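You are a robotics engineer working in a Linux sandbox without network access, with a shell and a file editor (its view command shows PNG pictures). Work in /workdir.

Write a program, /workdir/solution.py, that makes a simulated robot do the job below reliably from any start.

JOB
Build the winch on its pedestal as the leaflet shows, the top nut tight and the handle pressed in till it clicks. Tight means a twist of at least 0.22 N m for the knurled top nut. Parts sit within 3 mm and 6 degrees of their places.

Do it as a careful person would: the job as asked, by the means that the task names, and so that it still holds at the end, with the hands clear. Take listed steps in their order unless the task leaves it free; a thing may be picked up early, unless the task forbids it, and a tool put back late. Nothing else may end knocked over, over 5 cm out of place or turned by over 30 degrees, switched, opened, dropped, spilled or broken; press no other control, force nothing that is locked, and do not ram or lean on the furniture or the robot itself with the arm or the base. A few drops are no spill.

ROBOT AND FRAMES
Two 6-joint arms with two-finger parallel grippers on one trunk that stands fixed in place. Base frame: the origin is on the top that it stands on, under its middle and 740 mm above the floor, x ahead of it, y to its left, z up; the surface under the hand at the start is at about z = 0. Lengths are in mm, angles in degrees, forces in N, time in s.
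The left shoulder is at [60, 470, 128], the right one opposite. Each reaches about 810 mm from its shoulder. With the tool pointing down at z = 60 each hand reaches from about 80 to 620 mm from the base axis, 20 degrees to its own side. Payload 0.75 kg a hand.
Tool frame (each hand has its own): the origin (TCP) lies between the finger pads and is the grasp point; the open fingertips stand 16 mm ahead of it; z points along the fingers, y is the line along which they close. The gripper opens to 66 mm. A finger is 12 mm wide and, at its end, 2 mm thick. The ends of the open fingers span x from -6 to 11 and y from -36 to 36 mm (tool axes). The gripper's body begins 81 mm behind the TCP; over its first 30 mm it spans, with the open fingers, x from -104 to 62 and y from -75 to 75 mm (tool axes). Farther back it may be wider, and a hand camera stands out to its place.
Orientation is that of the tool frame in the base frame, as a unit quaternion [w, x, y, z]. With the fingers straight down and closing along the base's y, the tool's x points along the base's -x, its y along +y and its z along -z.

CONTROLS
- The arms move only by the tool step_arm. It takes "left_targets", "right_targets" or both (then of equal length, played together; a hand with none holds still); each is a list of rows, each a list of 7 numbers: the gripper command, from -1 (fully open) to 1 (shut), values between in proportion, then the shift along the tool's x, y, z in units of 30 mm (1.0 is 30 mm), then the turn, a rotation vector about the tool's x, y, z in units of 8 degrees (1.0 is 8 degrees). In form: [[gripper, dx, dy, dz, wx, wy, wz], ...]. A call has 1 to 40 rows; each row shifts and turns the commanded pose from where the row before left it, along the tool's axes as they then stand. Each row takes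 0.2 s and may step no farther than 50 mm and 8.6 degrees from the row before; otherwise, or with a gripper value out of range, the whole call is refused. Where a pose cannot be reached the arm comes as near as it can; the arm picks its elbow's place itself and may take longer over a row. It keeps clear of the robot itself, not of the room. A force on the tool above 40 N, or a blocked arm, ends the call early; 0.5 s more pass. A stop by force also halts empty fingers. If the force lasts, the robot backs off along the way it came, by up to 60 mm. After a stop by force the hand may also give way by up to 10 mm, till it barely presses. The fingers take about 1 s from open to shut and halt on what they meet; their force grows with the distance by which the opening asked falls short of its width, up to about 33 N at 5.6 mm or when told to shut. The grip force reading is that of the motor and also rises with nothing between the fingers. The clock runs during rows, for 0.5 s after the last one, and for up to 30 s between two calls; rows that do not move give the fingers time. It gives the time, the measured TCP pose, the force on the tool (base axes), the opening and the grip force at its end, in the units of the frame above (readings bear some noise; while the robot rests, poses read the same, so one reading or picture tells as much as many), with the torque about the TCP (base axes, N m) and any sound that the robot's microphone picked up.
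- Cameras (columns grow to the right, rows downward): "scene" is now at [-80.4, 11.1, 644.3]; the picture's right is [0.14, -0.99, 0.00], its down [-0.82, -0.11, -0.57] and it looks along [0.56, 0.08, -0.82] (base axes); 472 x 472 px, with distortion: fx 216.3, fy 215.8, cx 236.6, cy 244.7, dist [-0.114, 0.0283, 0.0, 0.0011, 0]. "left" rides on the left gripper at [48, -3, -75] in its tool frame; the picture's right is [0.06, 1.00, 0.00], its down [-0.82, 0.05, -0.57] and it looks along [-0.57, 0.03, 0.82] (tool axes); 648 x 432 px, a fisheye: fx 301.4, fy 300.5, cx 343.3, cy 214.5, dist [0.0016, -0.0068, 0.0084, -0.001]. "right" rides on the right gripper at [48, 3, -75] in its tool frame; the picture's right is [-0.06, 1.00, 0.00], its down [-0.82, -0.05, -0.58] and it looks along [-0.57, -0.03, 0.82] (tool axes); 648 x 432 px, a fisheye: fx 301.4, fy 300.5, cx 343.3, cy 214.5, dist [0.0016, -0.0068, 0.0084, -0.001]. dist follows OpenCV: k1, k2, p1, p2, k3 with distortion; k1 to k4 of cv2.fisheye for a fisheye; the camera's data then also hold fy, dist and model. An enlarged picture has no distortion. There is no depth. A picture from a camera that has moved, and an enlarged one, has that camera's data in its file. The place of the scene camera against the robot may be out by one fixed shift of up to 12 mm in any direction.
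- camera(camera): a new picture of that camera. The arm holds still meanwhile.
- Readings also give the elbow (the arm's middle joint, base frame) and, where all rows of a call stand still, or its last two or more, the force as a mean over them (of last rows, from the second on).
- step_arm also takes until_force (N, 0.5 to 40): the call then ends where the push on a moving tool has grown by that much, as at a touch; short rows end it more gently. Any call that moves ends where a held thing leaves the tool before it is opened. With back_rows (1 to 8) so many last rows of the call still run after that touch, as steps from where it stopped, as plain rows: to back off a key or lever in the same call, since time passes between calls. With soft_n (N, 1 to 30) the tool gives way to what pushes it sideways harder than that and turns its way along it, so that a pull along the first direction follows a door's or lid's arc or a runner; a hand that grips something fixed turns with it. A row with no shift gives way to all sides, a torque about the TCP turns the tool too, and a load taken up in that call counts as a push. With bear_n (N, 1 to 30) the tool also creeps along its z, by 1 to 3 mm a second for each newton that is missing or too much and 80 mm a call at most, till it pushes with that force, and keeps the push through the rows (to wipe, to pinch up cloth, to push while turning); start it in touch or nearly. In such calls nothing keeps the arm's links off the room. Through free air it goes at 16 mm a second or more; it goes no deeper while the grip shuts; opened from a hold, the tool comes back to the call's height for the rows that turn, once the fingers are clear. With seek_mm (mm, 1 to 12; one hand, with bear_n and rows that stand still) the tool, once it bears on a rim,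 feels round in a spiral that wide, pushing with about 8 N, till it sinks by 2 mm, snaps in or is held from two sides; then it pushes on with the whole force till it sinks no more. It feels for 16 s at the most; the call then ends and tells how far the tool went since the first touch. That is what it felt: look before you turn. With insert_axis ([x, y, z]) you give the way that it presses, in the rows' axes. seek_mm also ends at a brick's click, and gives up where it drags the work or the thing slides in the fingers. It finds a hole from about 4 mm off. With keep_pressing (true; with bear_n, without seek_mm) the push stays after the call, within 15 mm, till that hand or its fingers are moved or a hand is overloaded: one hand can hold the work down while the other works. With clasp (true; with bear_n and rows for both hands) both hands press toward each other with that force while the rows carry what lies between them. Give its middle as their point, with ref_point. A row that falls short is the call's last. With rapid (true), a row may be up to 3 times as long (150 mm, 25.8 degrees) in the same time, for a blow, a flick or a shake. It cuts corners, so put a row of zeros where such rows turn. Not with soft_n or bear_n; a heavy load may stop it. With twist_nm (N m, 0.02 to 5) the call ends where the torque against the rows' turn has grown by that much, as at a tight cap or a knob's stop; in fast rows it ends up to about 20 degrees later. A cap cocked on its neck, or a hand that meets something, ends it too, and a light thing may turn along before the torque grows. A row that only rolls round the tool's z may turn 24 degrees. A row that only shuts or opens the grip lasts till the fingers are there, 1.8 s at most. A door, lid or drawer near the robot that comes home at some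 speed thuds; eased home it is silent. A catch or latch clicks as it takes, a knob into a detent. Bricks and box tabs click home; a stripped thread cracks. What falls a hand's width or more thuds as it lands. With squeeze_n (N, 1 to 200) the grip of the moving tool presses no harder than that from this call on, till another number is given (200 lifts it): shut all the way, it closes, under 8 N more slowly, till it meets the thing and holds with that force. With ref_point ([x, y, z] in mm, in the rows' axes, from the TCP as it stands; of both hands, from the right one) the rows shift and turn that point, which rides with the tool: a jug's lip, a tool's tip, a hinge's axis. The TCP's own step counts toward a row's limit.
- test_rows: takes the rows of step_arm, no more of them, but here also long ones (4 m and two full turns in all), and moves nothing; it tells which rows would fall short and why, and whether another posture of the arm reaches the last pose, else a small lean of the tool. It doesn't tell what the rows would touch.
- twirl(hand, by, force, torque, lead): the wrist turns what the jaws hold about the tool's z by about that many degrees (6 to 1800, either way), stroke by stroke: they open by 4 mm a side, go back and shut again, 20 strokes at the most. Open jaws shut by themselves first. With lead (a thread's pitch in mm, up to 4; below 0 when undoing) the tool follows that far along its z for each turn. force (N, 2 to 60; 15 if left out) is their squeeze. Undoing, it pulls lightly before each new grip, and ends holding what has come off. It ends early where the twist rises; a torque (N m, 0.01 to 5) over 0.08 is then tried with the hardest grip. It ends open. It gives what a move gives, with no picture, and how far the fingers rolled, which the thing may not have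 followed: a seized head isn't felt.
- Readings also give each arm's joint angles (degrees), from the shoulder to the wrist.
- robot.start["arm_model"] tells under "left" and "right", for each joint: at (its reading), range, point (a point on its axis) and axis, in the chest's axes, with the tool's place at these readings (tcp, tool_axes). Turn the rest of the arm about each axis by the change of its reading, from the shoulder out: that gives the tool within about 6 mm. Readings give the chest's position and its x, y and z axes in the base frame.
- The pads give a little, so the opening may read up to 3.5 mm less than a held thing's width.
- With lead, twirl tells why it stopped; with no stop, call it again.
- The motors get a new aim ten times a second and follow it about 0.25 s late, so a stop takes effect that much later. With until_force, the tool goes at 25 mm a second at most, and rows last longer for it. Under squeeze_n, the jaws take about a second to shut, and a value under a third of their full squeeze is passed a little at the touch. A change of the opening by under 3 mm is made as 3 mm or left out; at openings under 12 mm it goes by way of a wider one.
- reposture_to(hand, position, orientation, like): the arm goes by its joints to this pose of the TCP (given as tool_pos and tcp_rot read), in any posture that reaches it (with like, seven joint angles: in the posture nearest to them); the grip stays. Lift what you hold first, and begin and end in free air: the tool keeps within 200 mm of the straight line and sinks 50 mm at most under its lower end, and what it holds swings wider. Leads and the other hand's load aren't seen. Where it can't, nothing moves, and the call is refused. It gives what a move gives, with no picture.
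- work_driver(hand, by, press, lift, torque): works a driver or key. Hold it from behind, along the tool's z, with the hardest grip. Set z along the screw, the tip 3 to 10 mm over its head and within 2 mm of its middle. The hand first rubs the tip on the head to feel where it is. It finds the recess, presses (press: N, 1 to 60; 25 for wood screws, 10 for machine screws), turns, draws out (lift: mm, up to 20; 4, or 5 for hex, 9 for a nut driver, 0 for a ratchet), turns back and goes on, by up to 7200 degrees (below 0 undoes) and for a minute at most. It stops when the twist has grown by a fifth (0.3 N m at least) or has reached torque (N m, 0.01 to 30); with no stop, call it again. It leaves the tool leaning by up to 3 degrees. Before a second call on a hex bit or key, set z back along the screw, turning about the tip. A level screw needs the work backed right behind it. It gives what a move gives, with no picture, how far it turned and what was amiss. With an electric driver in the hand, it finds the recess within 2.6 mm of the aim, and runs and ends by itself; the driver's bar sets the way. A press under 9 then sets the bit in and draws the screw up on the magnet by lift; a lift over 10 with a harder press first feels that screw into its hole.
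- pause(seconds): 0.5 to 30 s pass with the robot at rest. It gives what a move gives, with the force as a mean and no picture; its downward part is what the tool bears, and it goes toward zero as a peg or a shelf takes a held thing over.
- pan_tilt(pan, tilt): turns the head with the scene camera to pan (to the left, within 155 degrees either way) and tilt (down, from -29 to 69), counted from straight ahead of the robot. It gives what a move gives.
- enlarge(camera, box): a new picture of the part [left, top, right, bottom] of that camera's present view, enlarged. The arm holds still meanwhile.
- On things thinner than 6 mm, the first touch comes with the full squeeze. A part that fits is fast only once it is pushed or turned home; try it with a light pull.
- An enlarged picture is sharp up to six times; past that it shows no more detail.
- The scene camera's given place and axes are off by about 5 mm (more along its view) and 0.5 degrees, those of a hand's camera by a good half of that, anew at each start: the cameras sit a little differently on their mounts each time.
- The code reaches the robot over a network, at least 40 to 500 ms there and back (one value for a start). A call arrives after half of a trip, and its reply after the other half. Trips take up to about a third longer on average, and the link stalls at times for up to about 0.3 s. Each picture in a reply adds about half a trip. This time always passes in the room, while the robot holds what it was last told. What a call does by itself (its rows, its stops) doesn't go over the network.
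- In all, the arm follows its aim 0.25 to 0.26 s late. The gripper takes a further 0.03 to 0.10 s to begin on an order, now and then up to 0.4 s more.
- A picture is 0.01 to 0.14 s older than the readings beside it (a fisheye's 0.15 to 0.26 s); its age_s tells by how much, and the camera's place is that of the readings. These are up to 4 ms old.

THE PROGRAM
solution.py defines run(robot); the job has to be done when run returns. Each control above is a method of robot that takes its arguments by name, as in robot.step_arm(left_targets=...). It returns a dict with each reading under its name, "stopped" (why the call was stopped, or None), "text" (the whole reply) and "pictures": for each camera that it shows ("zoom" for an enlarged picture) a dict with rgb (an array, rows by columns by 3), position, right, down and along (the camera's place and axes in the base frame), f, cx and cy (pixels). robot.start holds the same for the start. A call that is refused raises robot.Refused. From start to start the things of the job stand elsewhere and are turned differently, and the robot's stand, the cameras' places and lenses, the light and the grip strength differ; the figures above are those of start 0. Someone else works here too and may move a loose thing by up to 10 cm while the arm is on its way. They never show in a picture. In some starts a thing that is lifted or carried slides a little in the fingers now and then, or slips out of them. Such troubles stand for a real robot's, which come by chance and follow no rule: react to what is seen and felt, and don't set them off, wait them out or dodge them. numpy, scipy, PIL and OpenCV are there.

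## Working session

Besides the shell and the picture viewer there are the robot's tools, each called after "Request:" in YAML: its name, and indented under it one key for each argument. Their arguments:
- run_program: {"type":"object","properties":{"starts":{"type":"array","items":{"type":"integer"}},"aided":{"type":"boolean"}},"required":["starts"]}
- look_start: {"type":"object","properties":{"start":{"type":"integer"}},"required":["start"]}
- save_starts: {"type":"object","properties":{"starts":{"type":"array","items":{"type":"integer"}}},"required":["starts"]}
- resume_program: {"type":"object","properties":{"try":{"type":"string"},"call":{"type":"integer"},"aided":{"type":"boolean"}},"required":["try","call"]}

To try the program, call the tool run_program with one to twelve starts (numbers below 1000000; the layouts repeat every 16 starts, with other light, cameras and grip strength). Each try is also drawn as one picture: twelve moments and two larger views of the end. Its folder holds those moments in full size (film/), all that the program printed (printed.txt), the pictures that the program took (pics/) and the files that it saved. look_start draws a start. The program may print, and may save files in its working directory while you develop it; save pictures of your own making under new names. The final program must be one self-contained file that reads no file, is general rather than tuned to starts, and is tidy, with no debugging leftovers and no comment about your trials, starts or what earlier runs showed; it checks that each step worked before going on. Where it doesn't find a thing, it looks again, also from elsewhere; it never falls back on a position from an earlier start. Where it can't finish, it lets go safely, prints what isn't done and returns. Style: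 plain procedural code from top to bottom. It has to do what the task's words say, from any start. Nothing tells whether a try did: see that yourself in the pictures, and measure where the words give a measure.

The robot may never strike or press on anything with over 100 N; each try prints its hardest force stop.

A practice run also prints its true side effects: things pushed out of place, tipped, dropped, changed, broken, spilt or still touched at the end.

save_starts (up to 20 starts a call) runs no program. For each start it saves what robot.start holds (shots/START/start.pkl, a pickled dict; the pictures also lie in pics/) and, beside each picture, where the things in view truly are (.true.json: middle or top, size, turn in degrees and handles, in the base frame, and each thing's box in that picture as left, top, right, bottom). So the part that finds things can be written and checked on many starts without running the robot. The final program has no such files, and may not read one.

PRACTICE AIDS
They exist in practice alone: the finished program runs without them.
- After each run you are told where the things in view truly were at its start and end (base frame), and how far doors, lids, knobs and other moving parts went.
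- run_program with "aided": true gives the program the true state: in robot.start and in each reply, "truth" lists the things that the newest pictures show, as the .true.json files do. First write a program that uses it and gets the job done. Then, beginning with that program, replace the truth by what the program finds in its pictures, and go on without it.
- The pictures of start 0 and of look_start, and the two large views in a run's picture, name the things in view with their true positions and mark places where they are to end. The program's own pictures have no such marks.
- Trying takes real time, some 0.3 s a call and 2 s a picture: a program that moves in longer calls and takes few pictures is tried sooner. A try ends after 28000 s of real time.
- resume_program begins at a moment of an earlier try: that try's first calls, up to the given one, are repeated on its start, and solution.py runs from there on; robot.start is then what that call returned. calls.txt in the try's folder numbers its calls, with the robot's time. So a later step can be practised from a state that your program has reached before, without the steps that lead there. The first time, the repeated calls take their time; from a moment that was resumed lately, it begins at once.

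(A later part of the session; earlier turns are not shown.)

```bash
cd /workdir; cat src/65_survey.py
```

```text
# ---------------------------------------------------------------- surveying the top

def overview(h, point):
    """A picture of the top round a point as if a hand's camera looked straight down, made of enlarged ones."""
    at = camera_pose(h, ARM[h]['q'])
    xs, ys = (np.arange(v + VIEW_REACH, v - VIEW_REACH, -1 / MAP_SCALE) for v in point[:2])
    total, weights = np.zeros((len(xs), len(ys), 3), np.float32), np.zeros((len(xs), len(ys), 1), np.float32)
    for rows, columns in itertools.product((slice(len(xs) // 2 + 20), slice(len(xs) // 2 - 20, None)), repeat=2):
        picture = snap(h, carry(inv(at), [(xs[rows][i], ys[columns][j], 0) for i in (0, -1) for j in (0, -1)]), 0)
        free = np.uint8(uncovered(picture, np.dstack(np.meshgrid(*map(np.arange, picture['rgb'].shape[1::-1]))), 1))
        weight = np.minimum(cv2.distanceTransform(free, cv2.DIST_L1, 3), 30)
        layers = top_view(picture, np.dstack([picture['rgb'], weight]).astype(np.float32), xs[rows], ys[columns], 0)
        total[rows, columns] += layers[..., :3] * layers[..., 3:]
        weights[rows, columns] += layers[..., 3:]
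    x, y, z = at[:3, 3]
    return dict(rgb=np.uint8(total / np.maximum(weights, 1e-6) + 0.5), fingers=np.uint8(weights[..., 0] < 1), camera=h,
                pose=shift(x, y, z) @ about(2, -90) @ about(0, 180), f=z * MAP_SCALE,
                cx=(ys[0] - y) * MAP_SCALE, cy=(xs[0] - x) * MAP_SCALE)


def tour(lookouts):
    """Overviews of the top round some points, each by the nearer hand."""
    views = []
    for x, y in lookouts:
        h = 'left' if y > 0 else 'right'
        try:
            park(OTHER[h])
            face(h, np.array([x, y, 0]), (460,), (85, 75, 65, 55))
        except Trouble:
            continue
        views.append(overview(h, (x, y)))
    return views


def colour_map(view, colour):
    """How much each pixel of an overview looks like a colour, from 0 to 255."""
    if colour not in view:
        level = tones(dict(view))
        mat = (view['fingers'] == 0) & (level[..., 1] < -0.08)
        usual = np.median(level[mat], 0) if mat.any() else np.zeros(3, np.float32)
        mat = np.float32(mat & (norm((level - usual)[..., 1:], axis=2) < 0.1))[..., None]
        level -= (cv2.blur(level * mat, (91, 91)) + 1e-3 * usual) / (cv2.blur(mat, (91, 91))[..., None] + 1e-3)
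        for name, (mean, spread) in COLOURS.items():
            unlike = 1 - np.exp(-0.5 * (((level - np.float32(mean)) / np.float32(spread)) ** 2).sum(2))
            view[name] = np.uint8(255 * (unlike if name == 'not mat' else 1 - unlike ** 2))
    return view[colour]


def cropped(view, points):
    """The part of an overview round some points."""
    spots = pixels(view, points)
    (left, top), (right, bottom) = np.clip([spots.min(0) - 50, spots.max(0) + 50], 0, None).astype(int)
    return dict(view, rgb=view['rgb'][top:bottom, left:right], fingers=view['fingers'][top:bottom, left:right],
                cx=view['cx'] - left, cy=view['cy'] - top)


def outline_of(kind, grow):
    """The outline of a piece of furniture, grown by so much, as pairs of points at its foot and top."""
    if kind == 'leaflet':
        points = carry(about(1, -63), polygon(both_sides([(-grow, 210 + grow), (99, 210 + grow)]), 0, 8)[:, :3])
        return np.stack([points[points[:, 2] < 80]] * 2, 1)
    blocks = np.array(FURNITURE[kind], float)
    halves = blocks[:, 3:5] + 0.85 * blocks[:, 5:6]
    pairs = np.vstack([np.stack([polygon(b[:2] + (half + grow) * both_sides([(1, 1), (-1, 1)]), z, 10)[:, :3]
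                                 for z in (0, b[6])], 1) for b, half in zip(blocks, halves) if half[1] > 5])
    return pairs[((abs(pairs[:, :1, :2] - blocks[:, :2]) - halves).max(2).min(1) > 3) | (grow < 0)]


def pattern_of(kind, lying):
    """Where a thing shows a colour and where it shows none: the colour, a weight, and rows of points of which the least
    coloured counts."""
    if kind in FURNITURE:
        colour = 'white' if kind == 'leaflet' else 'wood'
        return [(colour, 1, outline_of(kind, -3).reshape(-1, 1, 3)), (colour, -1, outline_of(kind, 4))]
    if kind == 'handle':
        knob = np.vstack([circle(10, z, (KNOB, 0), 4) for z in (48, 60, 80, 100, 115)])[:, None, :3]
        bar = np.array([[(x, 0, 21 + 0.08 * x)] for x in range(20, 180, 16)]
                       + [[(x, 0, z)] for x in (-9, 9) for z in (8, 22)])
        beside = np.array([[(x, 18 * s, 21 + 0.08 * x), (x, 0, 21 + 0.08 * x + 16 * s), (x, 0, 21 + 0.08 * x - 16 * s)]
                           for x in (40, 90, 140) for s in (-1, 1)] + [[(-22, 0, 22)] * 3])
        return [('red', 0.6, knob), ('steel', 0.5, bar), ('steel', -0.3, beside),
                ('red', -0.2, np.array([[(KNOB, 0, 130)], [(KNOB, 0, 30)]]))]
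    (colour, *rings), radius, height = PAINT[kind], radius_of(kind), height_of(kind)
    if lying:
        box = both_sides([(1, 1), (-1, 1)])
        inside, outside = (carry(shift(0, 0, height / 2) @ about(0, 90), polygon(box * size, 0, height / 4)[:, :3])
                           for size in ((radius / 2, height / 2 - 2), (radius + 3, height / 2 + 3)))
        return [(colour, 1, inside[:, None]), ('not mat', -1, outside[:, None])]
    if kind == 'pawl':
        inside, outside = (polygon(both_sides(PAWL_TOP) * size, 14, 4)[:, None, :3]
                           for size in ((0.8, 0.5), (1.3, 1.9)))
        return [(colour, 1, inside), ('not mat', -1, outside)]
    inside = [circle(r, z, count=12) for r, z in rings] + [segment((28, 0, 4), (50, 0, 4))] * (kind == 'feeder')
    outside = [circle(radius + 3, z, count=12)[:, :3] for z in (height * (kind == 'pin'), height)]
    return [(colour, 1, np.vstack(inside)[:, None, :3]), ('not mat', -1, np.stack(outside, 1))]


def grounded(kind, poses):
    """Poses raised or lowered till the part just touches the top."""
    balls = part_balls(kind)
    return shift(0, 0, (balls[:, 3] - carry(poses, balls[:, :3])[..., 2]).max(-1)) @ poses


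def ways_to_rest(kind, lying):
    turns = about(2, np.arange(0, 360, 6 if kind in FURNITURE else 15))
    if kind == 'handle':
        rolls, pitches = np.meshgrid(np.arange(-180, 180, 15), np.arange(-15, 16, 7.5))
        return grounded(kind, (turns[:, None, None] @ about(1, pitches) @ about(0, rolls)).reshape(-1, 4, 4))
    if lying:
        return grounded(kind, turns @ about(0, 90))
    return turns if kind in ('pawl', 'feeder', *FURNITURE) else turns[:1]


def colour_match(views, pattern, poses):
    """How well the free parts of some overviews show a thing's pattern at each of these poses."""
    if len(poses) > 2000:
        return np.concatenate([colour_match(views, pattern, half) for half in np.array_split(poses, 2)])
    total = 0
    for colour, weight, points in pattern:
        places = carry(poses, points.reshape(-1, 3))
        value, count = 0.002, 0.01
        for view in views:
            spots = pixels(view, places)
            free = sample(view['free'], spots)
            value, count = value + free * sample(colour_map(view, colour), spots) / 255, count + free
        total = total + weight * (value / count).reshape(len(poses), len(points), -1).min(2).mean(1)
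    return total


def likely_poses(view, others, kind, lying, count):
    """The poses in which a thing's pattern best matches an overview, and some others with it, each with its match."""
    pattern, rests, random = pattern_of(kind, lying), ways_to_rest(kind, lying), np.random.default_rng(0)
    colour, _, points = pattern[0]
    marks = np.vstack([points[::3, 0] for *_, points in pattern])
    freedom = np.array([1, 1, *[0.7 * (kind == 'handle')] * 3, 60 / np.ptp(marks)])
    rows, columns = np.nonzero((colour_map(view, colour) * view['free'])[::3, ::3] > 150)
    if not len(rows):
        return []
    spots = random.integers(len(rows), size=min(3 * len(rows) * len(rests), 20000))
    rests = random.choice(rests, len(spots))
    eye, anchors = view['pose'][:3, 3], carry(rests, random.choice(points, len(spots)))[:, 0]
    rays = np.c_[view['cy'] - 3 * rows[spots], view['cx'] - 3 * columns[spots]] / view['f']
    poses = shift(*(eye[:2] + rays * (eye[2] - anchors[:, 2:]) - anchors[:, :2]).T, 0) @ rests
    poses = poses[np.argsort(-colour_match([view], pattern, poses))[:1000]]
    matches = colour_match([view] + others, pattern, poses)
    poses, found = poses[np.argsort(-matches)[:(matches > 0.2).sum()]], []
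    while len(poses) and len(found) < count:
        best = poses[0]
        for size in (12, 8, 6, 4, 4, 3, 3, 2, 2, 1, 0.5)[6 * (np.ptp(marks) < 150):]:
            x, y, z, *angles = size * freedom[:, None] * random.normal(size=(6, 100)) * (np.arange(100) > 0)
            middle = shift(*carry(best, marks.mean(0)))
            tries = shift(x, y, z) @ middle @ tumbled(*angles) @ inv(middle) @ best
            matches = colour_match([view] + others, pattern, tries)
            best = tries[matches.argmax()]
        found.append((matches.max(), best))
        for done in (poses[0], best):
            poses = poses[norm(carry(poses, marks.mean(0)) - carry(done, marks.mean(0)), axis=1) > 15]
    return found


def free_pixels(view, blocks):
    """The pixels of an overview that neither the fingers nor these obstacles cover."""
    free = np.zeros_like(view['fingers'])
    cv2.fillConvexPoly(free, pixels(view, WORK_AREA).astype(np.int32), 1)
    free = np.pad((free > view['fingers'])[1:-1, 1:-1], 1).astype(np.uint8)
    for x, y, turn, length, width, radius, top in blocks:
        rim = circle(radius + 2, 0, count=16)[:, :3]
        rim += np.sign(rim) * (length, width, 0)
        outline = carry(shift(x, y, np.array([0, min(top, 0.8 * view['pose'][2, 3])])) @ about(2, turn), rim)
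        cv2.fillConvexPoly(free, cv2.convexHull(pixels(view, outline.reshape(-1, 3)).astype(np.int32)), 0)
    return free


def strange_pixels(view):
    """The free pixels of an overview that show something big which is not the mat."""
    other = np.uint8(colour_map(view, 'not mat') > 180) & view['free']
    return cv2.morphologyEx(other, cv2.MORPH_OPEN, np.ones((int(45 * MAP_SCALE),) * 2, np.uint8))


def missing(kind):
    if kind in FURNITURE:
        return kind not in JOB['furniture']
    return sum(thing['kind'] == kind and thing['state'] == 'lost' for thing in JOB['things'])


def sightings_of(views, kind):
    """Where some overviews may show a thing of a kind, each with its merit: by the colours, for a part by its edges
    too, and more if a second overview agrees."""
    long, guesses, found = kind in ('handle', *FURNITURE), [], []
    for view in views:
        others = [other for other in views if other is not view and long]
        for lying in (False, True)[kind == 'spindle':1 + (kind in ('pin', 'spindle'))]:
            guesses += [(*guess, view) for guess in likely_poses(view, others, kind, lying, 1 + missing(kind))]
    if long:
        return [(match + 0.3 * (kind in FURNITURE), kind, at) for match, at, _ in guesses]
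    guesses = sorted(guesses, key=lambda guess: -guess[0])[:8 + 6 * missing(kind)]
    if kind in IN_RACK and 'rack' in JOB['furniture']:
        guesses += [(0.7, JOB['furniture']['rack'] @ shift(0, y, z) @ about(0, roll), view)
                    for y, z, roll in IN_RACK[kind] for view in views]
    for match, at, view in guesses:
        points = carry(at, part_balls(kind)[:, :3])
        if uncovered(view, pixels(view, points)).mean() > 0.7:
            at, share = refined([cropped(view, points)], dict(kind=kind, pose=at, state='loose'), 6)
            note('guess', kind, at[:3, 3], lean_of(at), match, share)  #D
            found.append(((match + share) / 2, at, view))
    agreeing = [[second for second, place, other in found if other is not view and norm((place - at)[:3, 3]) < 10]
                for _, at, view in found]
    return [(0.6 * merit + 0.4 * min(max(seconds + [merit - 0.15]), merit), kind, at)
            for (merit, at, _), seconds in zip(found, agreeing)]


def times_absent(kind, point):
    """How often a kind of part has been looked for in vain at a point."""
    near = 45 if kind == 'handle' else 8
    return sum(kind == name and norm((point - place)[:2]) < near for name, place in JOB['absent'])


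def recognise(views, least):
    """Notes those of the missing things that some overviews show. The best seen has the first claim to its place."""
    for group in BIGGEST_FIRST:
        for view in views if any(missing(kind) for kind in group) else ():
            view['free'] = free_pixels(view, furniture_blocks(['leaflet']) if 'handle' in group else known_blocks())
            if group in BIGGEST_FIRST[-2:]:
                view['free'] &= 1 - cv2.dilate(strange_pixels(view), np.ones((int(30 * MAP_SCALE),) * 2, np.uint8))
        finds, claimed = [find for kind in group if missing(kind) for find in sightings_of(views, kind)], []
        finds = [(merit - 0.15 * times_absent(kind, at[:3, 3]), kind, at) for merit, kind, at in finds]
        for merit, kind, at in sorted(finds, key=lambda find: -find[0]):
            if merit > least and kind in FURNITURE:
                JOB['furniture'].setdefault(kind, at)
            elif merit > least and missing(kind):
                middle = carry(at, middle_of(kind))
                if all(norm((middle - other)[:2]) > radius + 8 for other, radius in claimed):
                    note('find', kind, middle, lean_of(at), merit)  #D
                    claimed.append((middle, max(radius_of(kind), 15 * toppled(kind, at))))
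                    thing = next(thing for thing in JOB['things'] if thing['kind'] == kind and thing['state'] == 'lost')
                    thing.update(pose=at, state='loose')
                    thing['merit'] = merit  #D


def strange_blocks(views):
    """Obstacles for the places where every overview that takes them in shows something big and unknown."""
    cells = np.array([(x, y, 0) for x in range(200, 780, 30) for y in range(-560, 700, 30)], float)
    seen = strange = 0
    for view in views:
        view['free'], spots = free_pixels(view, known_blocks()), pixels(view, cells[None])
        seen, strange = seen + sample(view['free'], spots)[0], strange + sample(strange_pixels(view), spots)[0]
    return [block(x, y, 25, 200) for x, y, _ in cells[(seen > 0) & (strange == seen)]]


def unsurveyed(height, far):
    """Obstacles for a top that has not been looked over: what lies on it, and what may stand beyond far."""
    return [block(300, 0, 5, height, 0, 600, 800), block(far + 250, 0, 5, 280, 0, 250, 800)]


def survey():
    """Looks for the things all over the top, and again from other places while parts are missing."""
    views = []
    for lookouts, least in ROUNDS:
        if lost_things():
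            views += tour(lookouts)
            recognise(views, least)
            note_views(views)  #D
    return views
```

```bash
cd /workdir; cat src/70_plan.py
```

```text
# ---------------------------------------------------------------- choosing grips

def grip_pose(kind, lean, turn, side=0, lying=False):
    """The hand's pose in a part's frame: the camera side toward the heading turn, the fingers leaning that way, and
    the middle of as much pad as reaches over the part on the part's axis. The handle's bar may be taken from a side.
    A lying part is taken farther down its length, and with the fingers' ends no deeper than its underside."""
    hand = about(1, -lean) @ about(0, 180)
    if kind == 'drum':
        return shift(0, 0, 59) @ about(2, turn) @ hand @ shift(-3, 0, -7)
    if kind == 'knob':
        return shift(KNOB, 0, 74) @ about(2, turn) @ hand @ shift(-3, 0, -9.5)
    u, v = combined(np.linspace(0, 1, 21), np.linspace(0, 1, 33))
    pad = np.c_[(1 - u) * (1 - v), u * (1 - v), u * v, (1 - u) * v] @ PAD
    pad = carry(hand, np.insert(pad, 1, 0, axis=1))
    lowest, bite = pad[:, 2].min(), min(height_of(kind) - 2, 19) if lying else KINDS[kind]['bite']
    middle = np.average(pad[:, 0], weights=(pad[:, 2] < lowest + bite) * (1 - v))
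    if lying:
        deepest = (pad[:, 0] * np.sign(lean)).max() - (3 if kind == 'pawl' else radius_of(kind) - 1)
        middle = np.sign(lean) * max(middle * np.sign(lean), deepest)
    top = shift(*grip_point(kind))
    if kind == 'handle':
        top = top @ about(1, -4.5) @ about(0, side) @ shift(0, 0, 6.5)
    return top @ about(2, turn) @ shift(-middle, 0, -bite - lowest) @ hand


def new_grip(kind, at, width, dislike, skews=(0,), draw=None):
    """A grip: the hand's pose on the part, the part's width there, how much less it is liked than the best, and by how
    much the part may lie askew to it, for the shutting fingers to turn. The fingers give so much when they let go, and
    come and go from above, or else along themselves, draw times as far."""
    return dict(grip=at, width=width, opening=min(width + 11 + max(skews) / 6, 66), dislike=dislike, skews=skews,
                give=30 if kind == 'handle' else 10, draw=draw or {'drum': 1.5, 'handle': 1}.get(kind))


def grips_for(kind, leans=None):
    """The grips with which a kind of part is put in."""
    shape = KINDS[kind]
    leans = leans or shape['leans']
    grips = [new_grip(kind, grip_pose(kind, lean, turn, side), BAR_THICKNESS if side else shape['width'],
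                      leans.index(lean) * min(0.5, 4 / len(leans)), draw=(kind == 'handle') / np.cos(np.radians(lean)))
             for lean in leans for turn in shape.get('turns', (0,))
             for side in ((0, 90, -90) if kind == 'handle' else (0,))]
    if kind == 'handle':
        hand, knob = hand_balls(shape['width'] + 11), part_balls(kind)[-6:]
        grips = [grip for grip in grips
                 if (cdist(knob[:, :3], carry(grip['grip'], hand[:, :3])) - hand[:, 3]).min() > 25]
    return grips


def grips_lying(kind, leans):
    """The grips for a part that has toppled."""
    shape = KINDS[kind]
    skews = (0, -4, 4, -8, 8, -12, 12, -16, 16) if kind == 'pawl' else (0, -3, 3)
    return [new_grip(kind, grip_pose(kind, lean, turn, lying=True), shape['width'], 0, skews, 1)
            for lean in leans for turn in shape.get('turns', (0,))]


def grips_endwise(kind):
    """The grips that take a toppled part by its two ends; a small one also with the very corners of the fingers."""
    spots = ((-3, 0), (0.5, 0), (-1, 4), (-1, -4)) if kind in ('pin', 'pawl') else ((radius_of(kind) - 10, 0),)
    hand = about(1, -90) @ about(2, -90) @ shift(-3, 0, -16)
    length = height_of(kind)
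    return [new_grip(kind, about(2, turn) @ shift(x, y, length / 2) @ hand, length, 2 + 4 * (k > 0), draw=1)
            for turn in (range(0, 360, 15) if KINDS[kind].get('alike') == 360 else (0,))
            for k, (x, y) in enumerate(spots) if length < 40]


def grips_inverted(kind):
    """The grips for a part that lies upside down: across it, or across its wall where it is too wide."""
    shape = KINDS[kind]
    aside, deeper, width = shape.get('wall', (0, 0, shape['width']))
    return [new_grip(kind, upturned(kind) @ shift(0, side * aside, -deeper) @ grip_pose(kind, lean, turn),
                     width, abs(lean) / 15, draw=1)
            for lean in (0, 15, -15, 30, -30) for turn in shape.get('turns', (0,))
            for side in ((1, -1) if aside else (1,))]


def grips_to_move(kind, at):
    """The grips with which a kind of part can be carried from this pose to a better place."""
    if inverted(kind, at):
        return grips_inverted(kind)
    if toppled(kind, at) and kind != 'drum':
        shaft = [new_grip(kind, shift(4 * np.sign(lean), 0, -down) @ grip_pose(kind, lean, 0, lying=True),
                          16, 2, draw=1)
                 for lean in (60, -60, 90, -90, 120, -120) for down in (35, 65) if kind == 'spindle']
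        return grips_lying(kind, RIGHTING_LEANS + (75, -75, 90, -90, 105, -105)) + grips_endwise(kind) + shaft
    grips = grips_for(kind, None if kind == 'drum' else ALL_LEANS)
    if kind == 'gear':
        return [dict(grip, skews=(0, -7.5, 7.5)) for grip in grips]
    if kind == 'pawl':
        grips += [new_grip(kind, shift(-3, 0, 0) @ grip_pose(kind, lean, turn), 8, 1 + abs(lean) / 20,
                           (0, -15, 15, -30, 30))
                  for lean in ALL_LEANS for turn in (0, 180)]
    if kind == 'handle':
        grips += [new_grip(kind, grip_pose('knob', lean, side * (90 + askew)), 30, 2)
                  for lean in range(-135, 136, 15) for side in (-1, 1) for askew in (0, -15, 15, -30, 30)]
    return grips


def disliked(h, grip):
    """How much less a grip is liked than the best, the more so for having failed at this step."""
    failures = sum(h == plan['hand'] and np.allclose(grip['grip'], plan['grip']) for plan in JOB['tried'])
    return grip['dislike'] + 6 * failures


def backed_off(grip, hand, distance):
    """A gripping pose drawn back along the way by which the fingers come and go."""
    return hand @ shift(0, 0, -distance * grip['draw']) if grip['draw'] else shift(0, 0, distance) @ hand


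def lift_for(kind):
    return {'spindle': 55, 'handle': 35}.get(kind, 25)


def ease(h, hands, width, obstacles, theirs=()):
    """How well an arm does at each row of hand poses: by the clearance and the joints' room, or below zero."""
    q = joints_for(h, hands)
    room = np.minimum(joint_room(q), (q[..., 2] - 22) / 2).min(1)
    score = np.full(len(q), -99.0)
    ok = (np.nan_to_num(room, nan=-1) > 2) & (np.ptp(q, axis=1).max(1) < 90)
    if ok.any():
        clear = clearance(h, q[ok].reshape(-1, 6), width, obstacles, tips=4, theirs=theirs).reshape(ok.sum(), -1).min(1)
        merit = np.minimum(clear, 12) + np.interp(room[ok], (2, 6, 20), (0, 2.5, 5))
        score[ok] = np.where(clear > JOB['margin'], merit, clear - 50)
    return score


def less(score, dislike):
    """Scores lowered, yet so that what can be done stays above zero."""
    return np.where(score > 0, np.maximum(score - dislike, 0.1), score)


def best_of(plans):
    return max(filter(None, plans), key=lambda plan: plan['score'], default=None)


def gripping(thing, at, grip):
    """The hand's pose for a grip on a part at this pose, raised a little where the fingers' ends would meet what the
    part lies on."""
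    hands = at @ grip['grip']
    ends = carry(hands, hand_balls(grip['opening'])[:12, :3])
    apart = distances(np.insert(ends, 3, 0, axis=-1), all_obstacles(thing)).min(-1)
    return shift(0, 0, np.clip(0.5 - apart, 0, 2 if toppled(thing['kind'], at.reshape(-1, 4, 4)[0]) else 4)) @ hands


def pick_option(h, thing, at, grip):
    """The best way to take a part that lies at this pose with a given grip: the score, and the turn into a like
    pose that the part has to be given in thought."""
    kind = thing['kind']
    turns, skews = combined(like_turns(kind, 10), grip['skews'])
    spins = about(2, turns + skews)
    if toppled(kind, at) and kind in EITHER_WAY_UP:
        spins, skews = np.vstack([spins, upturned(kind) @ spins]), np.tile(skews, 2)
    hands = gripping(thing, at @ spins, grip)
    way = [backed_off(grip, hands, d) for d in (0, 15, 35)] + [shift(0, 0, lift_for(kind)) @ hands]
    score = ease(h, np.stack(way, 1), grip['opening'], all_obstacles(thing))
    score = less(score, abs(skews) / 12 + 8 * abs(hands[:, 2, 1]))
    return score.max(), spins[score.argmax()]


def built(kind):
    """The topmost part of a kind on the pedestal."""
    things = [thing for thing in [JOB['base']] + JOB['things'] if thing['kind'] == kind and thing['state'] == 'built']
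    return max(things, key=lambda thing: thing['pose'][2, 3])


def seat_of(step):
    x, y, z, turn = step['seat']
    return built(step['on'])['pose'] @ shift(x, y, z) @ about(2, turn)


def press_option(h, thing, at, holder_q):
    """The best pose, and its score, in which an arm's shut fingers stand on the head of the handle at this pose
    while the other arm holds its bar."""
    leans, turns = combined((0, 15, -15, 30, -30, 42), np.arange(0, 360, 20))
    head = at @ shift(0, 0, height_of('handle'))
    hands = head @ about(2, turns) @ about(1, -leans) @ about(0, 180) @ shift(-3, 0, -16)
    obstacles = all_obstacles(thing) + [b for b in part_blocks('handle', at) if norm(b[:2] - at[:2, 3]) > 40]
    score = ease(h, np.stack([shift(0, 0, z) @ hands for z in (0, 30)], 1), 0, obstacles,
                 arm_balls(OTHER[h], holder_q[None], 20)[0]) - abs(leans) / 8
    return score.max(), hands[score.argmax()]


def place_option(h, thing, step, grip):
    """The best way to put a part in with a given grip: the score, the turn on its seat, and how high to let go."""
    kind = thing['kind']
    obstacles = all_obstacles(thing)
    spins = np.arange(-180, 180, 15) if kind == 'handle' else like_turns(kind)
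    seats = seat_of(step) @ about(2, spins)
    hands = seats @ grip['grip']
    score, release = np.full(len(hands), -99.0), np.zeros(len(hands))
    for height in step['release']:
        todo = np.flatnonzero(score < 0)
        if len(todo):
            heights = np.linspace(height, step['clear'] + 14, 2 + int(step['clear'] / 30))
            way = [shift(0, 0, z) @ hands[todo] for z in heights]
            way.append(backed_off(grip, way[0], 30))
            score[todo] = ease(h, np.stack(way, 1), grip['width'] + grip['give'] - 4, obstacles)
            release[todo] = height
    for k in np.flatnonzero(score > 0) if kind == 'handle' else ():
        pressing = press_option(OTHER[h], thing, seats[k], joints_for(h, hands[k]))[0]
        score[k] = max(score[k] + pressing - abs(spins[k]) / 30, 1) if pressing > 0 else -1
    score = less(score, 0.2 * release)
    return score.max(), spins[score.argmax()], release[score.argmax()]


def place_options(thing, step):
    """All the ways in which a hand can put a part in."""
    options = []
    for h, grip in itertools.product(HANDS, grips_for(thing['kind'])):
        score, spin, release = place_option(h, thing, step, grip)
        if score > 0:
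            options.append(dict(grip, hand=h, score=score - disliked(h, grip), seat_spin=spin, release=release))
    return options


def direct_plan(thing, at, places):
    """The best way to take a part from this pose and put it in with one and the same grip."""
    picks = [(place, *pick_option(place['hand'], thing, at, place)) for place in places]
    return best_of(dict(place, thing=thing, score=place['score'] + score, ease=score, spin=spin)
                   for place, score, spin in picks if score > 0)


def takings_of(thing):
    """All the ways in which a hand can take a part from where it lies, the best first."""
    picks = [(h, grip, *pick_option(h, thing, thing['pose'], grip))
             for grip in grips_to_move(thing['kind'], thing['pose']) for h in HANDS]
    return sorted((dict(grip, thing=thing, hand=h, spin=spin, ease=score, score=score - disliked(h, grip))
                   for h, grip, score, spin in picks if score > 0), key=lambda taking: -taking['score'])


def free_places(thing, upright):
    """Resting poses for a part in the open, upright or as it lies, those within easy reach of both hands first."""
    kind, at = thing['kind'], thing['pose']
    rests = about(2, np.arange(0, KINDS[kind].get('alike', 1), 45))
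    if kind == 'handle':
        rests = np.vstack([rests @ shift(-BALANCE, 0, 16) @ about(0, roll)
                           for roll in (90, -90) if roll * at[2, 1] > -45])
    elif not upright:
        lying = squared(kind, at) if toppled(kind, at) else about(1, 90)
        rests = grounded(kind, about(2, np.arange(0, 360, 45)) @ shift(*-carry(lying, middle_of(kind))) @ lying)
    x, y, way = combined(range(140, 520, 25), range(-300, 480, 25), range(len(rests)))
    poses, balls = shift(x, y, 0) @ rests[way], part_balls(kind)[::2]
    high = np.insert(carry(shift(0, 0, 1e4) @ poses, balls[:, :3]), 3, balls[:, 3], axis=2)
    free = distances(high, [b[:6] + [2e4] for b in all_obstacles(thing)]).min(1)
    merit = np.minimum(free, 70) - 0.25 * np.max([norm(np.c_[x, y] - SHOULDER[h][:2], axis=1) for h in HANDS], 0)
    order, chosen = np.argsort(-merit, kind='stable'), []
    for k in order[free[order] > 12]:
        if all(np.hypot(x[k] - x[j], y[k] - y[j]) > 45 or way[k] != way[j] for j in chosen):
            chosen.append(k)
        if len(chosen) >= 25 * len(rests):
            break
    return poses[chosen]


def relay_plan(thing, places, least, upright=True):
    """The best way to set a part down in the open, where a hand can take it again and bring it to one of some places,
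    if any are given; both times with some least ease."""
    takings, plans = [taking for taking in takings_of(thing) if taking['ease'] > least], []
    for at in free_places(thing, upright) if takings else ():
        onward = direct_plan(thing, at, places) if places else dict(score=0, ease=99)
        for taking in takings if onward and onward['ease'] > least else ():
            score, spin = pick_option(taking['hand'], thing, at, dict(taking, skews=(0,)) if upright else taking)
            if score > 0:
                plans.append(dict(taking, score=2 * taking['score'] + score + onward['score'], relay=at @ spin))
                break
        if len(plans) >= 8:
            break
    return best_of(plans)


def turnover_plan(thing):
    """The best way to turn a part over: one hand holds it out, the other takes it from behind and sets it down."""
    kind, obstacles, plans = thing['kind'], all_obstacles(thing), []
    x, z, way, lean, spin = combined((260, 340), (300, 380), (-30, 0, 30), (65, 90, 115), range(0, 360, 30))

    def ease_at(h, grip, poses):
        way = [poses @ grip['grip'] @ shift(0, 0, -back) for back in (0, 45)]
        return ease(h, np.stack(way, 1), grip['opening'], obstacles)

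    def fingers(grip):
        return carry(grip['grip'], hand_balls(grip['opening'])[:, :3])
    onwards = [dict(grip, grip=about(2, turn) @ grip['grip'], draw=1, spin=np.eye(4))
               for grip in grips_for(kind, (0, 15, -15)) for turn in like_turns(kind, 45)]
    for taking in takings_of(thing):
        h = taking['hand']
        meetings = shift(x, 0, z) @ about(2, way + 90 * TURN_SIGN[h]) @ about(1, lean) @ about(2, spin)
        giving = ease_at(h, taking, meetings)
        best = np.argsort(-giving)[:60]
        for onward in onwards:
            room = cdist(fingers(taking), fingers(onward)).min()
            score = np.minimum(giving[best], ease_at(OTHER[h], onward, meetings[best])) if room > 12 else np.zeros(1)
            if score.max() > 0:
                plans.append(dict(taking, score=taking['score'] + score.max() + min(room, 20) / 2, onward=onward,
                                  meeting=meetings[best[score.argmax()]]))
        if len(plans) >= 20:
            break
    plan = best_of(plans)
    for at in free_places(thing, True) if plan else ():
        score, spin = pick_option(OTHER[plan['hand']], thing, at, plan['onward'])
        if score > 8:
            return dict(plan, relay=at @ spin)
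    return None


def unblocking_plan(thing):
    """The best way to set aside a loose part that keeps the hands from this one."""
    plans, points = [], carry(thing['pose'], part_balls(thing['kind'])[:, :3])
    for other in JOB['things']:
        near = cdist(points, carry(other['pose'], part_balls(other['kind'])[:, :3])).min() < 60
        if near and other is not thing and other['state'] == 'loose':
            other['state'] = 'lost'
            freed = takings_of(thing)
            other['state'] = 'loose'
            plans.append(freed and relay_plan(other, None, 0, other['kind'] != 'spindle'))
    return best_of(plans)


def stroke_plan(thing, angle):
    """The grip with which a built part can be turned farthest toward an angle in one stroke, and how far."""
    kind, plans = thing['kind'], []
    spins = np.sign(angle) * np.arange(0, 360, 10)
    wanted = int(np.ceil(min(abs(angle), 130) / 10))
    for h, grip in itertools.product(HANDS, grips_for(kind)[:1 if kind == 'drum' else None]):
        hands = thing['pose'] @ about(2, spins) @ grip['grip']
        score = ease(h, np.stack([hands, backed_off(grip, hands, 30)], 1), grip['opening'], all_obstacles(thing))
        q = joints_for(h, hands)
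        score[(abs(q - np.roll(q, 1, 0)).max(1) > 28) | (abs(q[:, 5]) > 160)] = -1
        for start in range(36 if kind in ('drum', 'nut') else 1):
            ahead = np.minimum.accumulate(np.roll(score, -start)[:wanted + 1])
            count = (ahead > 0).sum() - 1
            if count > 0:
                plans.append(dict(grip, hand=h, score=3 * count + ahead[count] - disliked(h, grip),
                                  spin=about(2, spins[start]), angle=np.sign(angle) * min(abs(angle), 10 * count)))
    if not plans:
        raise Trouble('no way to turn the %s' % kind)
    return best_of(plans)
```

```bash
cd /workdir; cat src/80_handle.py
```

```text
# ---------------------------------------------------------------- taking and putting

def face(h, point, ranges=(150, 190), elevations=(85, 70, 55), near=None, unlike=()):
    """Takes a hand to where its camera looks at a point, in a posture near the one given and from none of some
    places, and opens it there."""
    for farther in (0, 80):
        options = viewing_poses(h, point, np.add(ranges, farther), elevations)
        for eye in unlike:
            options = options[norm(camera_pose(h, options)[:, :3, 3] - eye, axis=1) > 0.5 * ranges[0]]
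        if len(options):
            break
    else:
        raise Trouble('the %s camera cannot get a look' % h)
    eyes = camera_pose(h, options)[:, :3, 3] - point
    steep = eyes[:, 2] / norm(eyes, axis=1)
    near = ARM[h]['q'] if near is None else near
    travel(h, options[(abs(options - near).max(1) / 100 - 3 * steep + norm(eyes, axis=1) / 200).argmin()])
    set_fingers(h, 66)


def examine(h, thing, search):
    """Measures a resting part from where the hand is. Tells whether it is there."""
    found, share = refined([picture_of(h, thing, search + 4)], thing, search)
    if share > 0.4:
        thing['pose'] = found
    return share > 0.4


def hold(h, thing, holds):
    """Notes what a hand holds, and its pose in the hand's frame."""
    balls = part_balls(thing['kind'])
    ARM[h].update(thing=thing, holds=holds, load=np.c_[carry(holds, balls[:, :3]), balls[:, 3]],
                  weight=KINDS[thing['kind']].get('weight', 0.05))
    thing.update(state='held', hand=h)


def part_with(h, at, state):
    """Notes that a hand no longer holds its part, and where that is."""
    ARM[h]['thing'].update(pose=at, state=state)
    ARM[h].update(thing=None, load=None, weight=0, bias=np.zeros(6))


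def open_up(h, plan):
    """Lets go and draws the hand back."""
    set_fingers(h, min(ARM[h]['width'] + plan['give'], 66))
    withdraw(h, backed_off(plan, hand_pose(h), 30))


def look_closely(h, thing, near=None):
    """Measures a loose part from close by, in a posture near the one given; the long handle from two places.
    Returns how far it had been misjudged."""
    kind, before, pictures = thing['kind'], thing['pose'], []
    long = kind == 'handle'
    park(OTHER[h])
    for attempt in range(2 + long):
        face(h, carry(before, grip_point(kind)), (260, 320) if long else (150, 190), near=near,
             unlike=[picture['pose'][:3, 3] for picture in pictures])
        pictures.append(picture_of(h, thing, 14 + 10 * long))
        note_keep(pictures[-1], long)  #D
        found, share = refined(pictures[-1 - long:], thing, 10) if attempt >= long else (before, 0)
        note('closely', kind, share, gap(before, found, grip_point(kind)))  #D
        if share > 0.4:
            thing['pose'] = found
            return gap(before, found, grip_point(kind))
    thing['state'] = 'lost'
    JOB['absent'].append((kind, before[:3, 3]))
    raise Trouble('the %s is not where it was' % kind)


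def grasp(h, thing, plan):
    """Shuts a hand on a resting part."""
    kind = thing['kind']

    def goal(back=0):
        return backed_off(plan, gripping(thing, thing['pose'] @ plan['spin'], plan), back)
    set_fingers(h, plan['opening'])
    travel(h, joints_for(h, goal(30)))
    if not examine(h, thing, 4) and thing['state'] == 'loose':
        thing['state'] = 'loose' if kind == 'handle' else 'lost'
        raise Trouble('the %s is not under the hand' % kind)
    glide(h, goal(KINDS[kind]['bite'] + 5))
    settle(h, goal(KINDS[kind]['bite'] + 4), (3, 0, 14), 1.5, 2, tries=3)
    glide(h, goal(1.5))
    settle(h, goal(), (3, 0, 14), 0.7, 0.7, 1.0)
    if kind in ('pin', 'pawl') and toppled(kind, thing['pose']):
        press_down(h, shift(0, 0, -2) @ goal(), (3, 0, 14))
    note('at grip', *DBG['settle'])  #D
    if norm(gap(goal(), hand_pose(h), (3, 0, 14))[:3]) > 3.5:
        withdraw(h, goal(30))
        raise Trouble('the fingers do not get round the %s' % kind)
    set_fingers(h, 0)
    note('gripped', kind, ARM[h]['width'], ARM[h]['reply'][h + '_finger_force'], gap(goal(), hand_pose(h)))  #D
    if not -4.5 < ARM[h]['width'] - plan['width'] < 3.5:
        open_up(h, plan)
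        raise Trouble('the fingers did not shut well on the %s' % kind)


def take(h, thing, plan):
    kind = thing['kind']
    grasp(h, thing, plan)
    thing['pose'] = thing['pose'] @ plan['spin']
    holds = inv(hand_pose(h)) @ thing['pose']
    hold(h, thing, shift(0, -carry(holds @ plan['grip'], (3, 0, 10))[1], 0) @ holds)
    ARM[h]['plan'] = plan
    withdraw(h, shift(0, 0, lift_for(kind)) @ hand_pose(h))


def check_hold(h, thing):
    """Measures where a part sits in the fingers now."""
    kind, pads = thing['kind'], inv(ARM[h]['holds']) @ shift(3, 0, 10)
    swing = {'handle': 12, 'spindle': 40, 'drum': 12}.get(kind, 0)
    variants = pads @ about(1, np.arange(-swing, swing + 1, 2)) @ inv(pads)
    if kind == 'gear':
        variants = about(2, np.arange(-10, 12, 2.5))
    spread = [3, 3, 3, 3, 3, 3 if 'alike' in KINDS[kind] else 0.01]
    found, share = measure([picture_of(h, thing, 6)], thing, spread, 3, variants)
    if share > 0.4:
        hold(h, thing, inv(hand_pose(h)) @ found)


def hand_over(h, thing, plan):
    """Holds a part out and passes it to the other hand."""
    g = OTHER[h]
    travel(h, joints_for(h, plan['meeting'] @ inv(ARM[h]['holds'])))
    check_hold(h, thing)
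    offered = dict(thing, pose=pose_of(thing))
    grasp(g, offered, plan['onward'])
    part_with(h, plan['relay'], 'loose')
    hold(g, thing, inv(hand_pose(g)) @ offered['pose'])
    ARM[g]['plan'] = plan['onward']
    open_up(h, plan)
    park(h)


def sight_seat(h, step, seat):
    """A seat as this arm sees it from here, measured by the edges round about it."""
    carrier = built(step['on'])
    point = carry(seat, (0, 0, min(step['clear'], POST_TOP - seat[2, 3])))
    around = np.vstack([circle(30, z, point[:2], 12)[:, :3] for z in (point[2] + 5, point[2] - 15)])
    picture = snap(h, carry(inv(camera_pose(h, ARM[h]['q'])), around), 0)
    spread, pivot = [4, 4, 3, 0.5, 0.5, 0.5 if carrier is JOB['base'] else 4], carry(inv(carrier['pose']), point)
    found, share = surest(measure([picture], carrier, spread, search, pivot=pivot) for search in (4, 0))
    if share < 0.35:
        return seat
    moved = found @ inv(carrier['pose'])
    return shift(*carry(moved, point) - point) @ seat @ about(2, heading(moved[:, 0]))


def spot(h, thing):
    """The other hand's camera looks from two sides at how a held part stands to the one that it goes over."""
    g, kind = OTHER[h], thing['kind']
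    below = built(KINDS[kind]['over'])
    mouth = carry(below['pose'], grip_point(below['kind']))
    top = carry(pose_of(thing), (0, 0, height_of(kind)))[2]
    around = np.vstack([circle(radius_of(kind) + 26, z, mouth[:2], 12)[:, :3] for z in (mouth[2] - 25, top + 6)])
    set_fingers(g, 66)
    options = viewing_poses(g, around.mean(0), np.array((150, 220)) + (top - mouth[2]) / 2, (8, 18, 28, 38), 12)
    rays = camera_pose(g, options)[:, :3, 3] - mouth
    holder = arm_balls(h, ARM[h]['q'][None], ARM[h]['width'])[0]
    sights = [mouth + np.outer(np.linspace(0.2, 1, 17), ray) for ray in rays]
    blocked = np.array([(cdist(sight, holder[:, :3]) - holder[:, 3]).min() < 25 for sight in sights])
    cost = 100.0 * blocked + norm(rays, axis=1) / 100 + rays[:, 2] / 100
    across = abs(np.sin(np.radians(heading(rays)[:, None] - heading(rays))))
    far = abs(options[:, None] - options).max(2) + abs(options - ARM[g]['q']).max(1)[:, None]
    pairs, pictures = cost[:, None] + cost + far / 100 - 8 * across, []
    for k in np.unravel_index(pairs.argmin(), pairs.shape) if pairs.size else ():
        travel(g, options[k])
        picture = snap(g, carry(inv(camera_pose(g, ARM[g]['q'])), around), 0)
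        found, share = measure([picture], below, [4, 4, 4, 0.01, 0.01, 0.01], 5)
        if share > 0.4:
            picture['pose'] = below['pose'] @ inv(found) @ picture['pose']
            pictures.append(picture)
    if pictures:
        found, share = measure(pictures, thing, [4, 4, 4, 2, 3, 2 if 'alike' in KINDS[kind] else 0.01], 8,
                               within=radius_of(kind) + 1)
        if share > 0.3:
            hold(h, thing, inv(hand_pose(h)) @ found)


def press_handle(h, thing, seat):
    """The other hand presses on the head of the held handle, harder and harder. Tells whether it clicked."""
    g = OTHER[h]
    arm, tip = ARM[g], (3, 0, 16)
    score, goal = press_option(g, thing, seat, ARM[h]['q'])
    if score < -60:
        raise Trouble('no room to press the handle')
    set_fingers(g, 0)
    travel(g, joints_for(g, shift(0, 0, 30) @ goal))
    glide(g, shift(0, 0, 19) @ goal)
    settle(g, shift(0, 0, 18) @ goal, tip, 1, 2, 2, 5)
    hover, rest, JOB['clicked'] = arm['aim'], arm['force'][2], False
    for depth in range(4, 110, 4):
        stopped = play(g, [solve_chain(g, shift(0, 0, -depth) @ chain(g, hover)[2])] * 2)
        note('  push', depth, gap(goal, hand_pose(g), tip)[:3], arm['force'], ARM[h]['force'], gap(seat, pose_of(thing))[:3])  #D
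        on_rim = gap(goal, hand_pose(g), tip)[2] > 7
        if stopped or JOB['clicked'] or arm['force'][2] - rest > (20 if on_rim else 42):
            break
    play(g, spaced(g, [arm['aim'], hover], 0.3) + [hover] * 2)
    withdraw(g, shift(0, 0, 45) @ goal)
    return JOB['clicked']


def press_down(h, goal, point, tries=4):
    """Lowers the hand toward a pose, pushing no more than lightly. Returns how far short it stays."""
    arm = ARM[h]
    free = arm['bias']
    rate = slopes(lambda q: carry(hand_pose(h, q), point), arm['q'])[1]
    for attempt in range(tries):
        short = gap(goal, hand_pose(h), point)[2]
        if short < 0.8:
            break
        if creep(h, shift(0, 0, max(short - 3, 0)) @ goal, point, np.array([0.5, 0.5, 0.7, 0.8, 0.8, 0.8])):
            break
        wound = rate @ (arm['bias'] - free)
        arm['bias'] = free + (arm['bias'] - free) * min(1, 2.5 / (norm(wound) + 1e-9))
        note('  press', gap(goal, hand_pose(h), point), wound, ARM[h]['force'])  #D
    short = gap(goal, hand_pose(h), point)[2]
    if short > 1.5:
        arm['bias'] = free
    return short


def slide_down(h, goal, point):
    """Lowers the hand to a pose in stages, easing it on where it sticks. Returns how far short it stays."""
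    short = gap(goal, hand_pose(h), point)[2]
    while short > 5:
        stage = shift(0, 0, max(short - 15, 2)) @ goal
        stopped = glide(h, stage, 0.15)
        note('  slide', gap(stage, hand_pose(h), point), ARM[h]['reply'][h + '_force'])  #D
        if stopped or gap(stage, hand_pose(h), point)[2] > 4 and press_down(h, stage, point) > 4:
            return gap(goal, hand_pose(h), point)[2]
        short = gap(goal, hand_pose(h), point)[2]
    return press_down(h, goal, point)


def put_in(h, thing, step, plan):
    """Brings a held part over its seat, looks, and lowers it; where it does not enter, it tries round about."""
    arm, kind = ARM[h], thing['kind']
    seat = nominal = seat_of(step) @ about(2, plan['seat_spin'])
    entry, mouth = step['entry'], (0, 0, step['clear'] - step['entry'] if kind != 'ring' else 0)

    def hand_at(height, aside=(0, 0)):
        return shift(*aside, height) @ seat @ inv(arm['holds'])
    travel(h, joints_for(h, hand_at(step['clear'] + 14)))
    depth = max(entry - 5, plan['release']) if kind != 'handle' else 0
    for attempt, aside in enumerate(SEARCH_PATTERN if kind != 'handle' else SEARCH_PATTERN[:1] * 4):
        if attempt in (0, 1, 2, 8) or kind == 'handle':
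            if attempt:
                glide(h, hand_at(step['clear'] + 12), 0.3)
            check_hold(h, thing)
            if 'over' in KINDS[kind]:
                settle(h, hand_at(step['clear'] + 9), arm['holds'][:3, 3], 2, 3, 1, 4)
                spot(h, thing)
            else:
                seat = sight_seat(h, step, nominal)
            if step['clear'] > entry:
                settle(h, hand_at(step['clear'] + 10), arm['holds'][:3, 3], 1.5, 3, 1, 4)
                slide_down(h, hand_at(entry + 6), arm['holds'][:3, 3])
        glide(h, hand_at(entry + 4, aside), 0.3)
        point = carry(arm['holds'], mouth)
        settle(h, hand_at(entry + 2.5, aside), point, 0.4, 1.2, 0.7)
        note('over', *DBG['settle'])  #D
        if press_down(h, hand_at(depth, aside), point, 6 + 4 * (kind == 'handle')) < 1.5 or kind == 'handle':
            if kind != 'handle' or press_handle(h, thing, seat):
                break
    else:
        withdraw(h, hand_at(step['clear'] + 14))
        raise Trouble('the %s does not go in' % kind)
    note('in at attempt', attempt)  #D
    if depth > plan['release'] + 1:
        slide_down(h, hand_at(plan['release'], aside), point)
    part_with(h, nominal, 'built')
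    thing['step'] = step
    open_up(h, plan)


def set_down(h, at):
    """Sets what a hand holds down at a resting pose."""
    arm, thing = ARM[h], ARM[h]['thing']
    travel(h, joints_for(h, shift(0, 0, lift_for(thing['kind'])) @ at @ inv(arm['holds'])))
    if not toppled(thing['kind'], at):
        check_hold(h, thing)
    goal, foot, over = at @ inv(arm['holds']), arm['holds'][:3, 3], 37 if thing['kind'] == 'handle' else 5
    glide(h, shift(0, 0, over + 2) @ goal, 0.3)
    settle(h, shift(0, 0, over) @ goal, foot, 1.5, 1.5, 1, 5)
    slide_down(h, shift(0, 0, -1) @ goal, foot)
    part_with(h, shift(*(pose_of(thing) - at)[:2, 3], 0) @ at, 'loose')
    open_up(h, arm['plan'])


# ---------------------------------------------------------------- checking and turning built parts

def turn_in_thought(thing, angle):
    """Notes that a built part, with what it carries, has turned about its axis."""
    change = thing['pose'] @ about(2, angle) @ inv(thing['pose'])
    for other in JOB['things']:
        if other is thing or other['state'] == 'built' and other['step']['on'] == thing['kind']:
            other['pose'] = change @ other['pose']


def inspect(h, thing, in_view=True):
    """Tells whether a built part is on its seat, and notes how it is turned there."""
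    kind, seat = thing['kind'], thing['pose']
    point, eyes = carry(seat, grip_point(kind)), []
    for attempt in range(4):
        try:
            if attempt or not in_view or kind in ('drum', 'handle'):
                face(h, point, (260, 320) if kind == 'handle' else (170, 220), (75, 60, 45), unlike=eyes)
        except Trouble:
            continue
        eyes.append(camera_pose(h, ARM[h]['q'])[:3, 3])
        seen = examine(h, thing, 6 if kind == 'drum' else 4)
        off, thing['pose'] = gap(seat, thing['pose']), seat
        note('inspect', kind, seen, off)  #D
        if seen and norm(off[:3]) < 5:
            turn_in_thought(thing, off[5] * (kind in ('drum', 'feeder', 'handle')))
            return True
    return False


def stroke(thing, angle, lead=0, **options):
    """Grips a built part and turns it toward an angle, following a thread's lead. Returns the hand, how far it
    turned, and whether it was stopped."""
    plan = stroke_plan(thing, angle)
    note_plan(thing, plan)  #D
    h, seat = plan['hand'], thing['pose']
    park(OTHER[h])
    try:
        grasp(h, thing, plan)
    except Trouble:
        JOB['tried'].append(plan)
        raise
    finally:
        axis, thing['pose'] = thing['pose'], seat
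    start, angles = hand_pose(h), np.linspace(0, plan['angle'], 2 + int(abs(plan['angle']) / 5))[1:]
    way = shift(0, 0, lead * angles / 360) @ axis @ about(2, angles) @ inv(axis) @ start
    stopped = follow(h, joints_for(h, way), 0.5, 2, **options)
    turned = gap(start, hand_pose(h))[5]
    note('stroke', thing['kind'], plan['angle'], turned, stopped, ARM[h]['force'], ARM[h]['reply'][h + '_moment'])  #D
    turn_in_thought(thing, turned)
    open_up(h, plan)
    return h, turned, bool(stopped)


def turn_to(thing, wanted):
    """Turns a built part till its pictures show that it heads this way on the pedestal."""
    share = KINDS[thing['kind']]['alike'] / 360
    for attempt in range(8):
        angle = wrap((wanted - heading((inv(JOB['pedestal']) @ thing['pose'])[:, 0])) / share) * share
        if abs(angle) < 1.5 + 0.3 * attempt:
            return
        if not inspect(stroke(thing, angle)[0], thing):
            raise Trouble('the %s is not seen on its seat' % thing['kind'])
    raise Trouble('the %s does not turn to its place' % thing['kind'])


def tighten(nut):
    """Screws the nut down, stroke by stroke, till the twist stops the hand and stops it again at once."""
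    stops = 0
    for attempt in range(40):
        h, turned, stopped = stroke(nut, -40 if stops else -130, THREAD_LEAD, twist_nm=NUT_TWIST)
        height = max(nut['pose'][2, 3] + THREAD_LEAD * turned / 360, NUT_TIGHT)
        nut['pose'] = shift(0, 0, height - nut['pose'][2, 3]) @ nut['pose']
        stops = stops + 1 if stopped else 0
        if stops > 1 and abs(turned) < 20:
            nut['pose'] = shift(0, 0, NUT_TIGHT - height) @ nut['pose']
            if inspect(h, nut):
                return
    raise Trouble('the nut does not get tight')


# ---------------------------------------------------------------- the steps

def ways_in(thing, step):
    """The ways in which a hand can put a part in. The drum is turned if its pocket is out of reach."""
    places, carrier = place_options(thing, step), built(step['on'])
    if places or step['on'] != 'drum':
        return places
    for angle in [sign * size for size in range(20, 180, 15) for sign in (1, -1)]:
        turn_in_thought(carrier, angle)
        best = max([place['score'] for place in place_options(thing, step)], default=0)
        turn_in_thought(carrier, -angle)
        if best > 6:
            turn_to(carrier, heading((inv(JOB['pedestal']) @ carrier['pose'])[:, 0]) + angle)
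            return place_options(thing, step)
    return places


def plan_for(loose, places):
    """The best plan for one of some like parts: straight to its seat, or else to a better place."""
    kind = loose[0]['kind']
    plan = best_of(direct_plan(thing, thing['pose'], places) for thing in loose)
    if plan and plan['ease'] < 12:
        return relay_plan(plan['thing'], places, plan['ease'] + 3, kind != 'spindle') or plan
    plan = plan or best_of(turnover_plan(thing) if inverted(kind, thing['pose'])
                           else relay_plan(thing, places, 0, kind != 'spindle') for thing in loose)
    for thing in loose:
        if not plan and toppled(kind, thing['pose']):
            righting = [dict(grip, hand=h, score=0) for grip in grips_lying(kind, (50, -50)) for h in HANDS]
            plan = relay_plan(thing, righting, 0, False)
    return plan or best_of(unblocking_plan(thing) for thing in loose)


def choose(step):
    """A plan for a loose part of the step's kind, with less room round the hand if need be."""
    kind, JOB['margin'] = step['kind'], MARGINS[0]
    loose = [thing for thing in JOB['things'] if thing['kind'] == kind and thing['state'] == 'loose']
    if not loose:
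        raise Trouble('no %s is to be seen' % kind)
    places = ways_in(loose[0], step)
    if not places:
        raise Trouble('no hand can reach the seat of the %s' % kind)
    for margin in MARGINS:
        JOB['margin'] = margin
        plan = plan_for(loose, places)
        if plan:
            return plan
    for thing in loose:
        thing['state'] = 'lost'
    raise Trouble('no hand can take the %s' % kind)


def fetch(plan):
    """Looks closely at a part, takes it, and sets it down again if the plan is to. Tells whether it is held."""
    h, thing = plan['hand'], plan['thing']
    note_plan(thing, plan)  #D
    misjudged = look_closely(h, thing, joints_for(h, thing['pose'] @ plan['spin'] @ plan['grip']))
    if norm(misjudged[3:]) > 4 or norm(misjudged[:3]) > 4:
        score, plan['spin'] = pick_option(h, thing, thing['pose'], plan)
        if score < 0:
            return False
    JOB['tried'].append(plan)
    take(h, thing, plan)
    if 'meeting' in plan:
        hand_over(h, thing, plan)
    if 'relay' in plan:
        set_down(thing['hand'], plan['relay'])
        JOB['tried'].pop()
    return thing['state'] == 'held'


def make_way():
    """Moves the parts that the growing winch would shut in out into the open while they can still be taken."""
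    centre = JOB['pedestal'][:2, 3]
    for thing in JOB['things']:
        if thing['state'] == 'loose' and thing['kind'] != 'drum' and norm(thing['pose'][:2, 3] - centre) < 200:
            JOB['fixtures'] = pedestal_blocks() + [block(*centre, radius, top) for radius, top in WINCH]
            best = max([taking['ease'] for taking in takings_of(thing)], default=0)
            JOB['fixtures'] = pedestal_blocks()
            plan = best < 8 and relay_plan(thing, None, best)
            if plan:
                fetch(plan)


def is_done(step):
    return any(thing['state'] == 'built' and thing['step'] is step for thing in JOB['things'])


def fit_part(step):
    """Takes a part of the step's kind, by way of a better place if need be, and puts it on its seat."""
    for attempt in range(10):
        if is_done(step):
            return
        plan = choose(step)
        if fetch(plan):
            put_in(plan['hand'], plan['thing'], step, plan)
            if not inspect(plan['hand'], plan['thing']):
                plan['thing']['state'] = 'lost'
                raise Trouble('the %s is not on its seat' % step['kind'])
    raise Trouble('the %s cannot be brought in' % step['kind'])
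```

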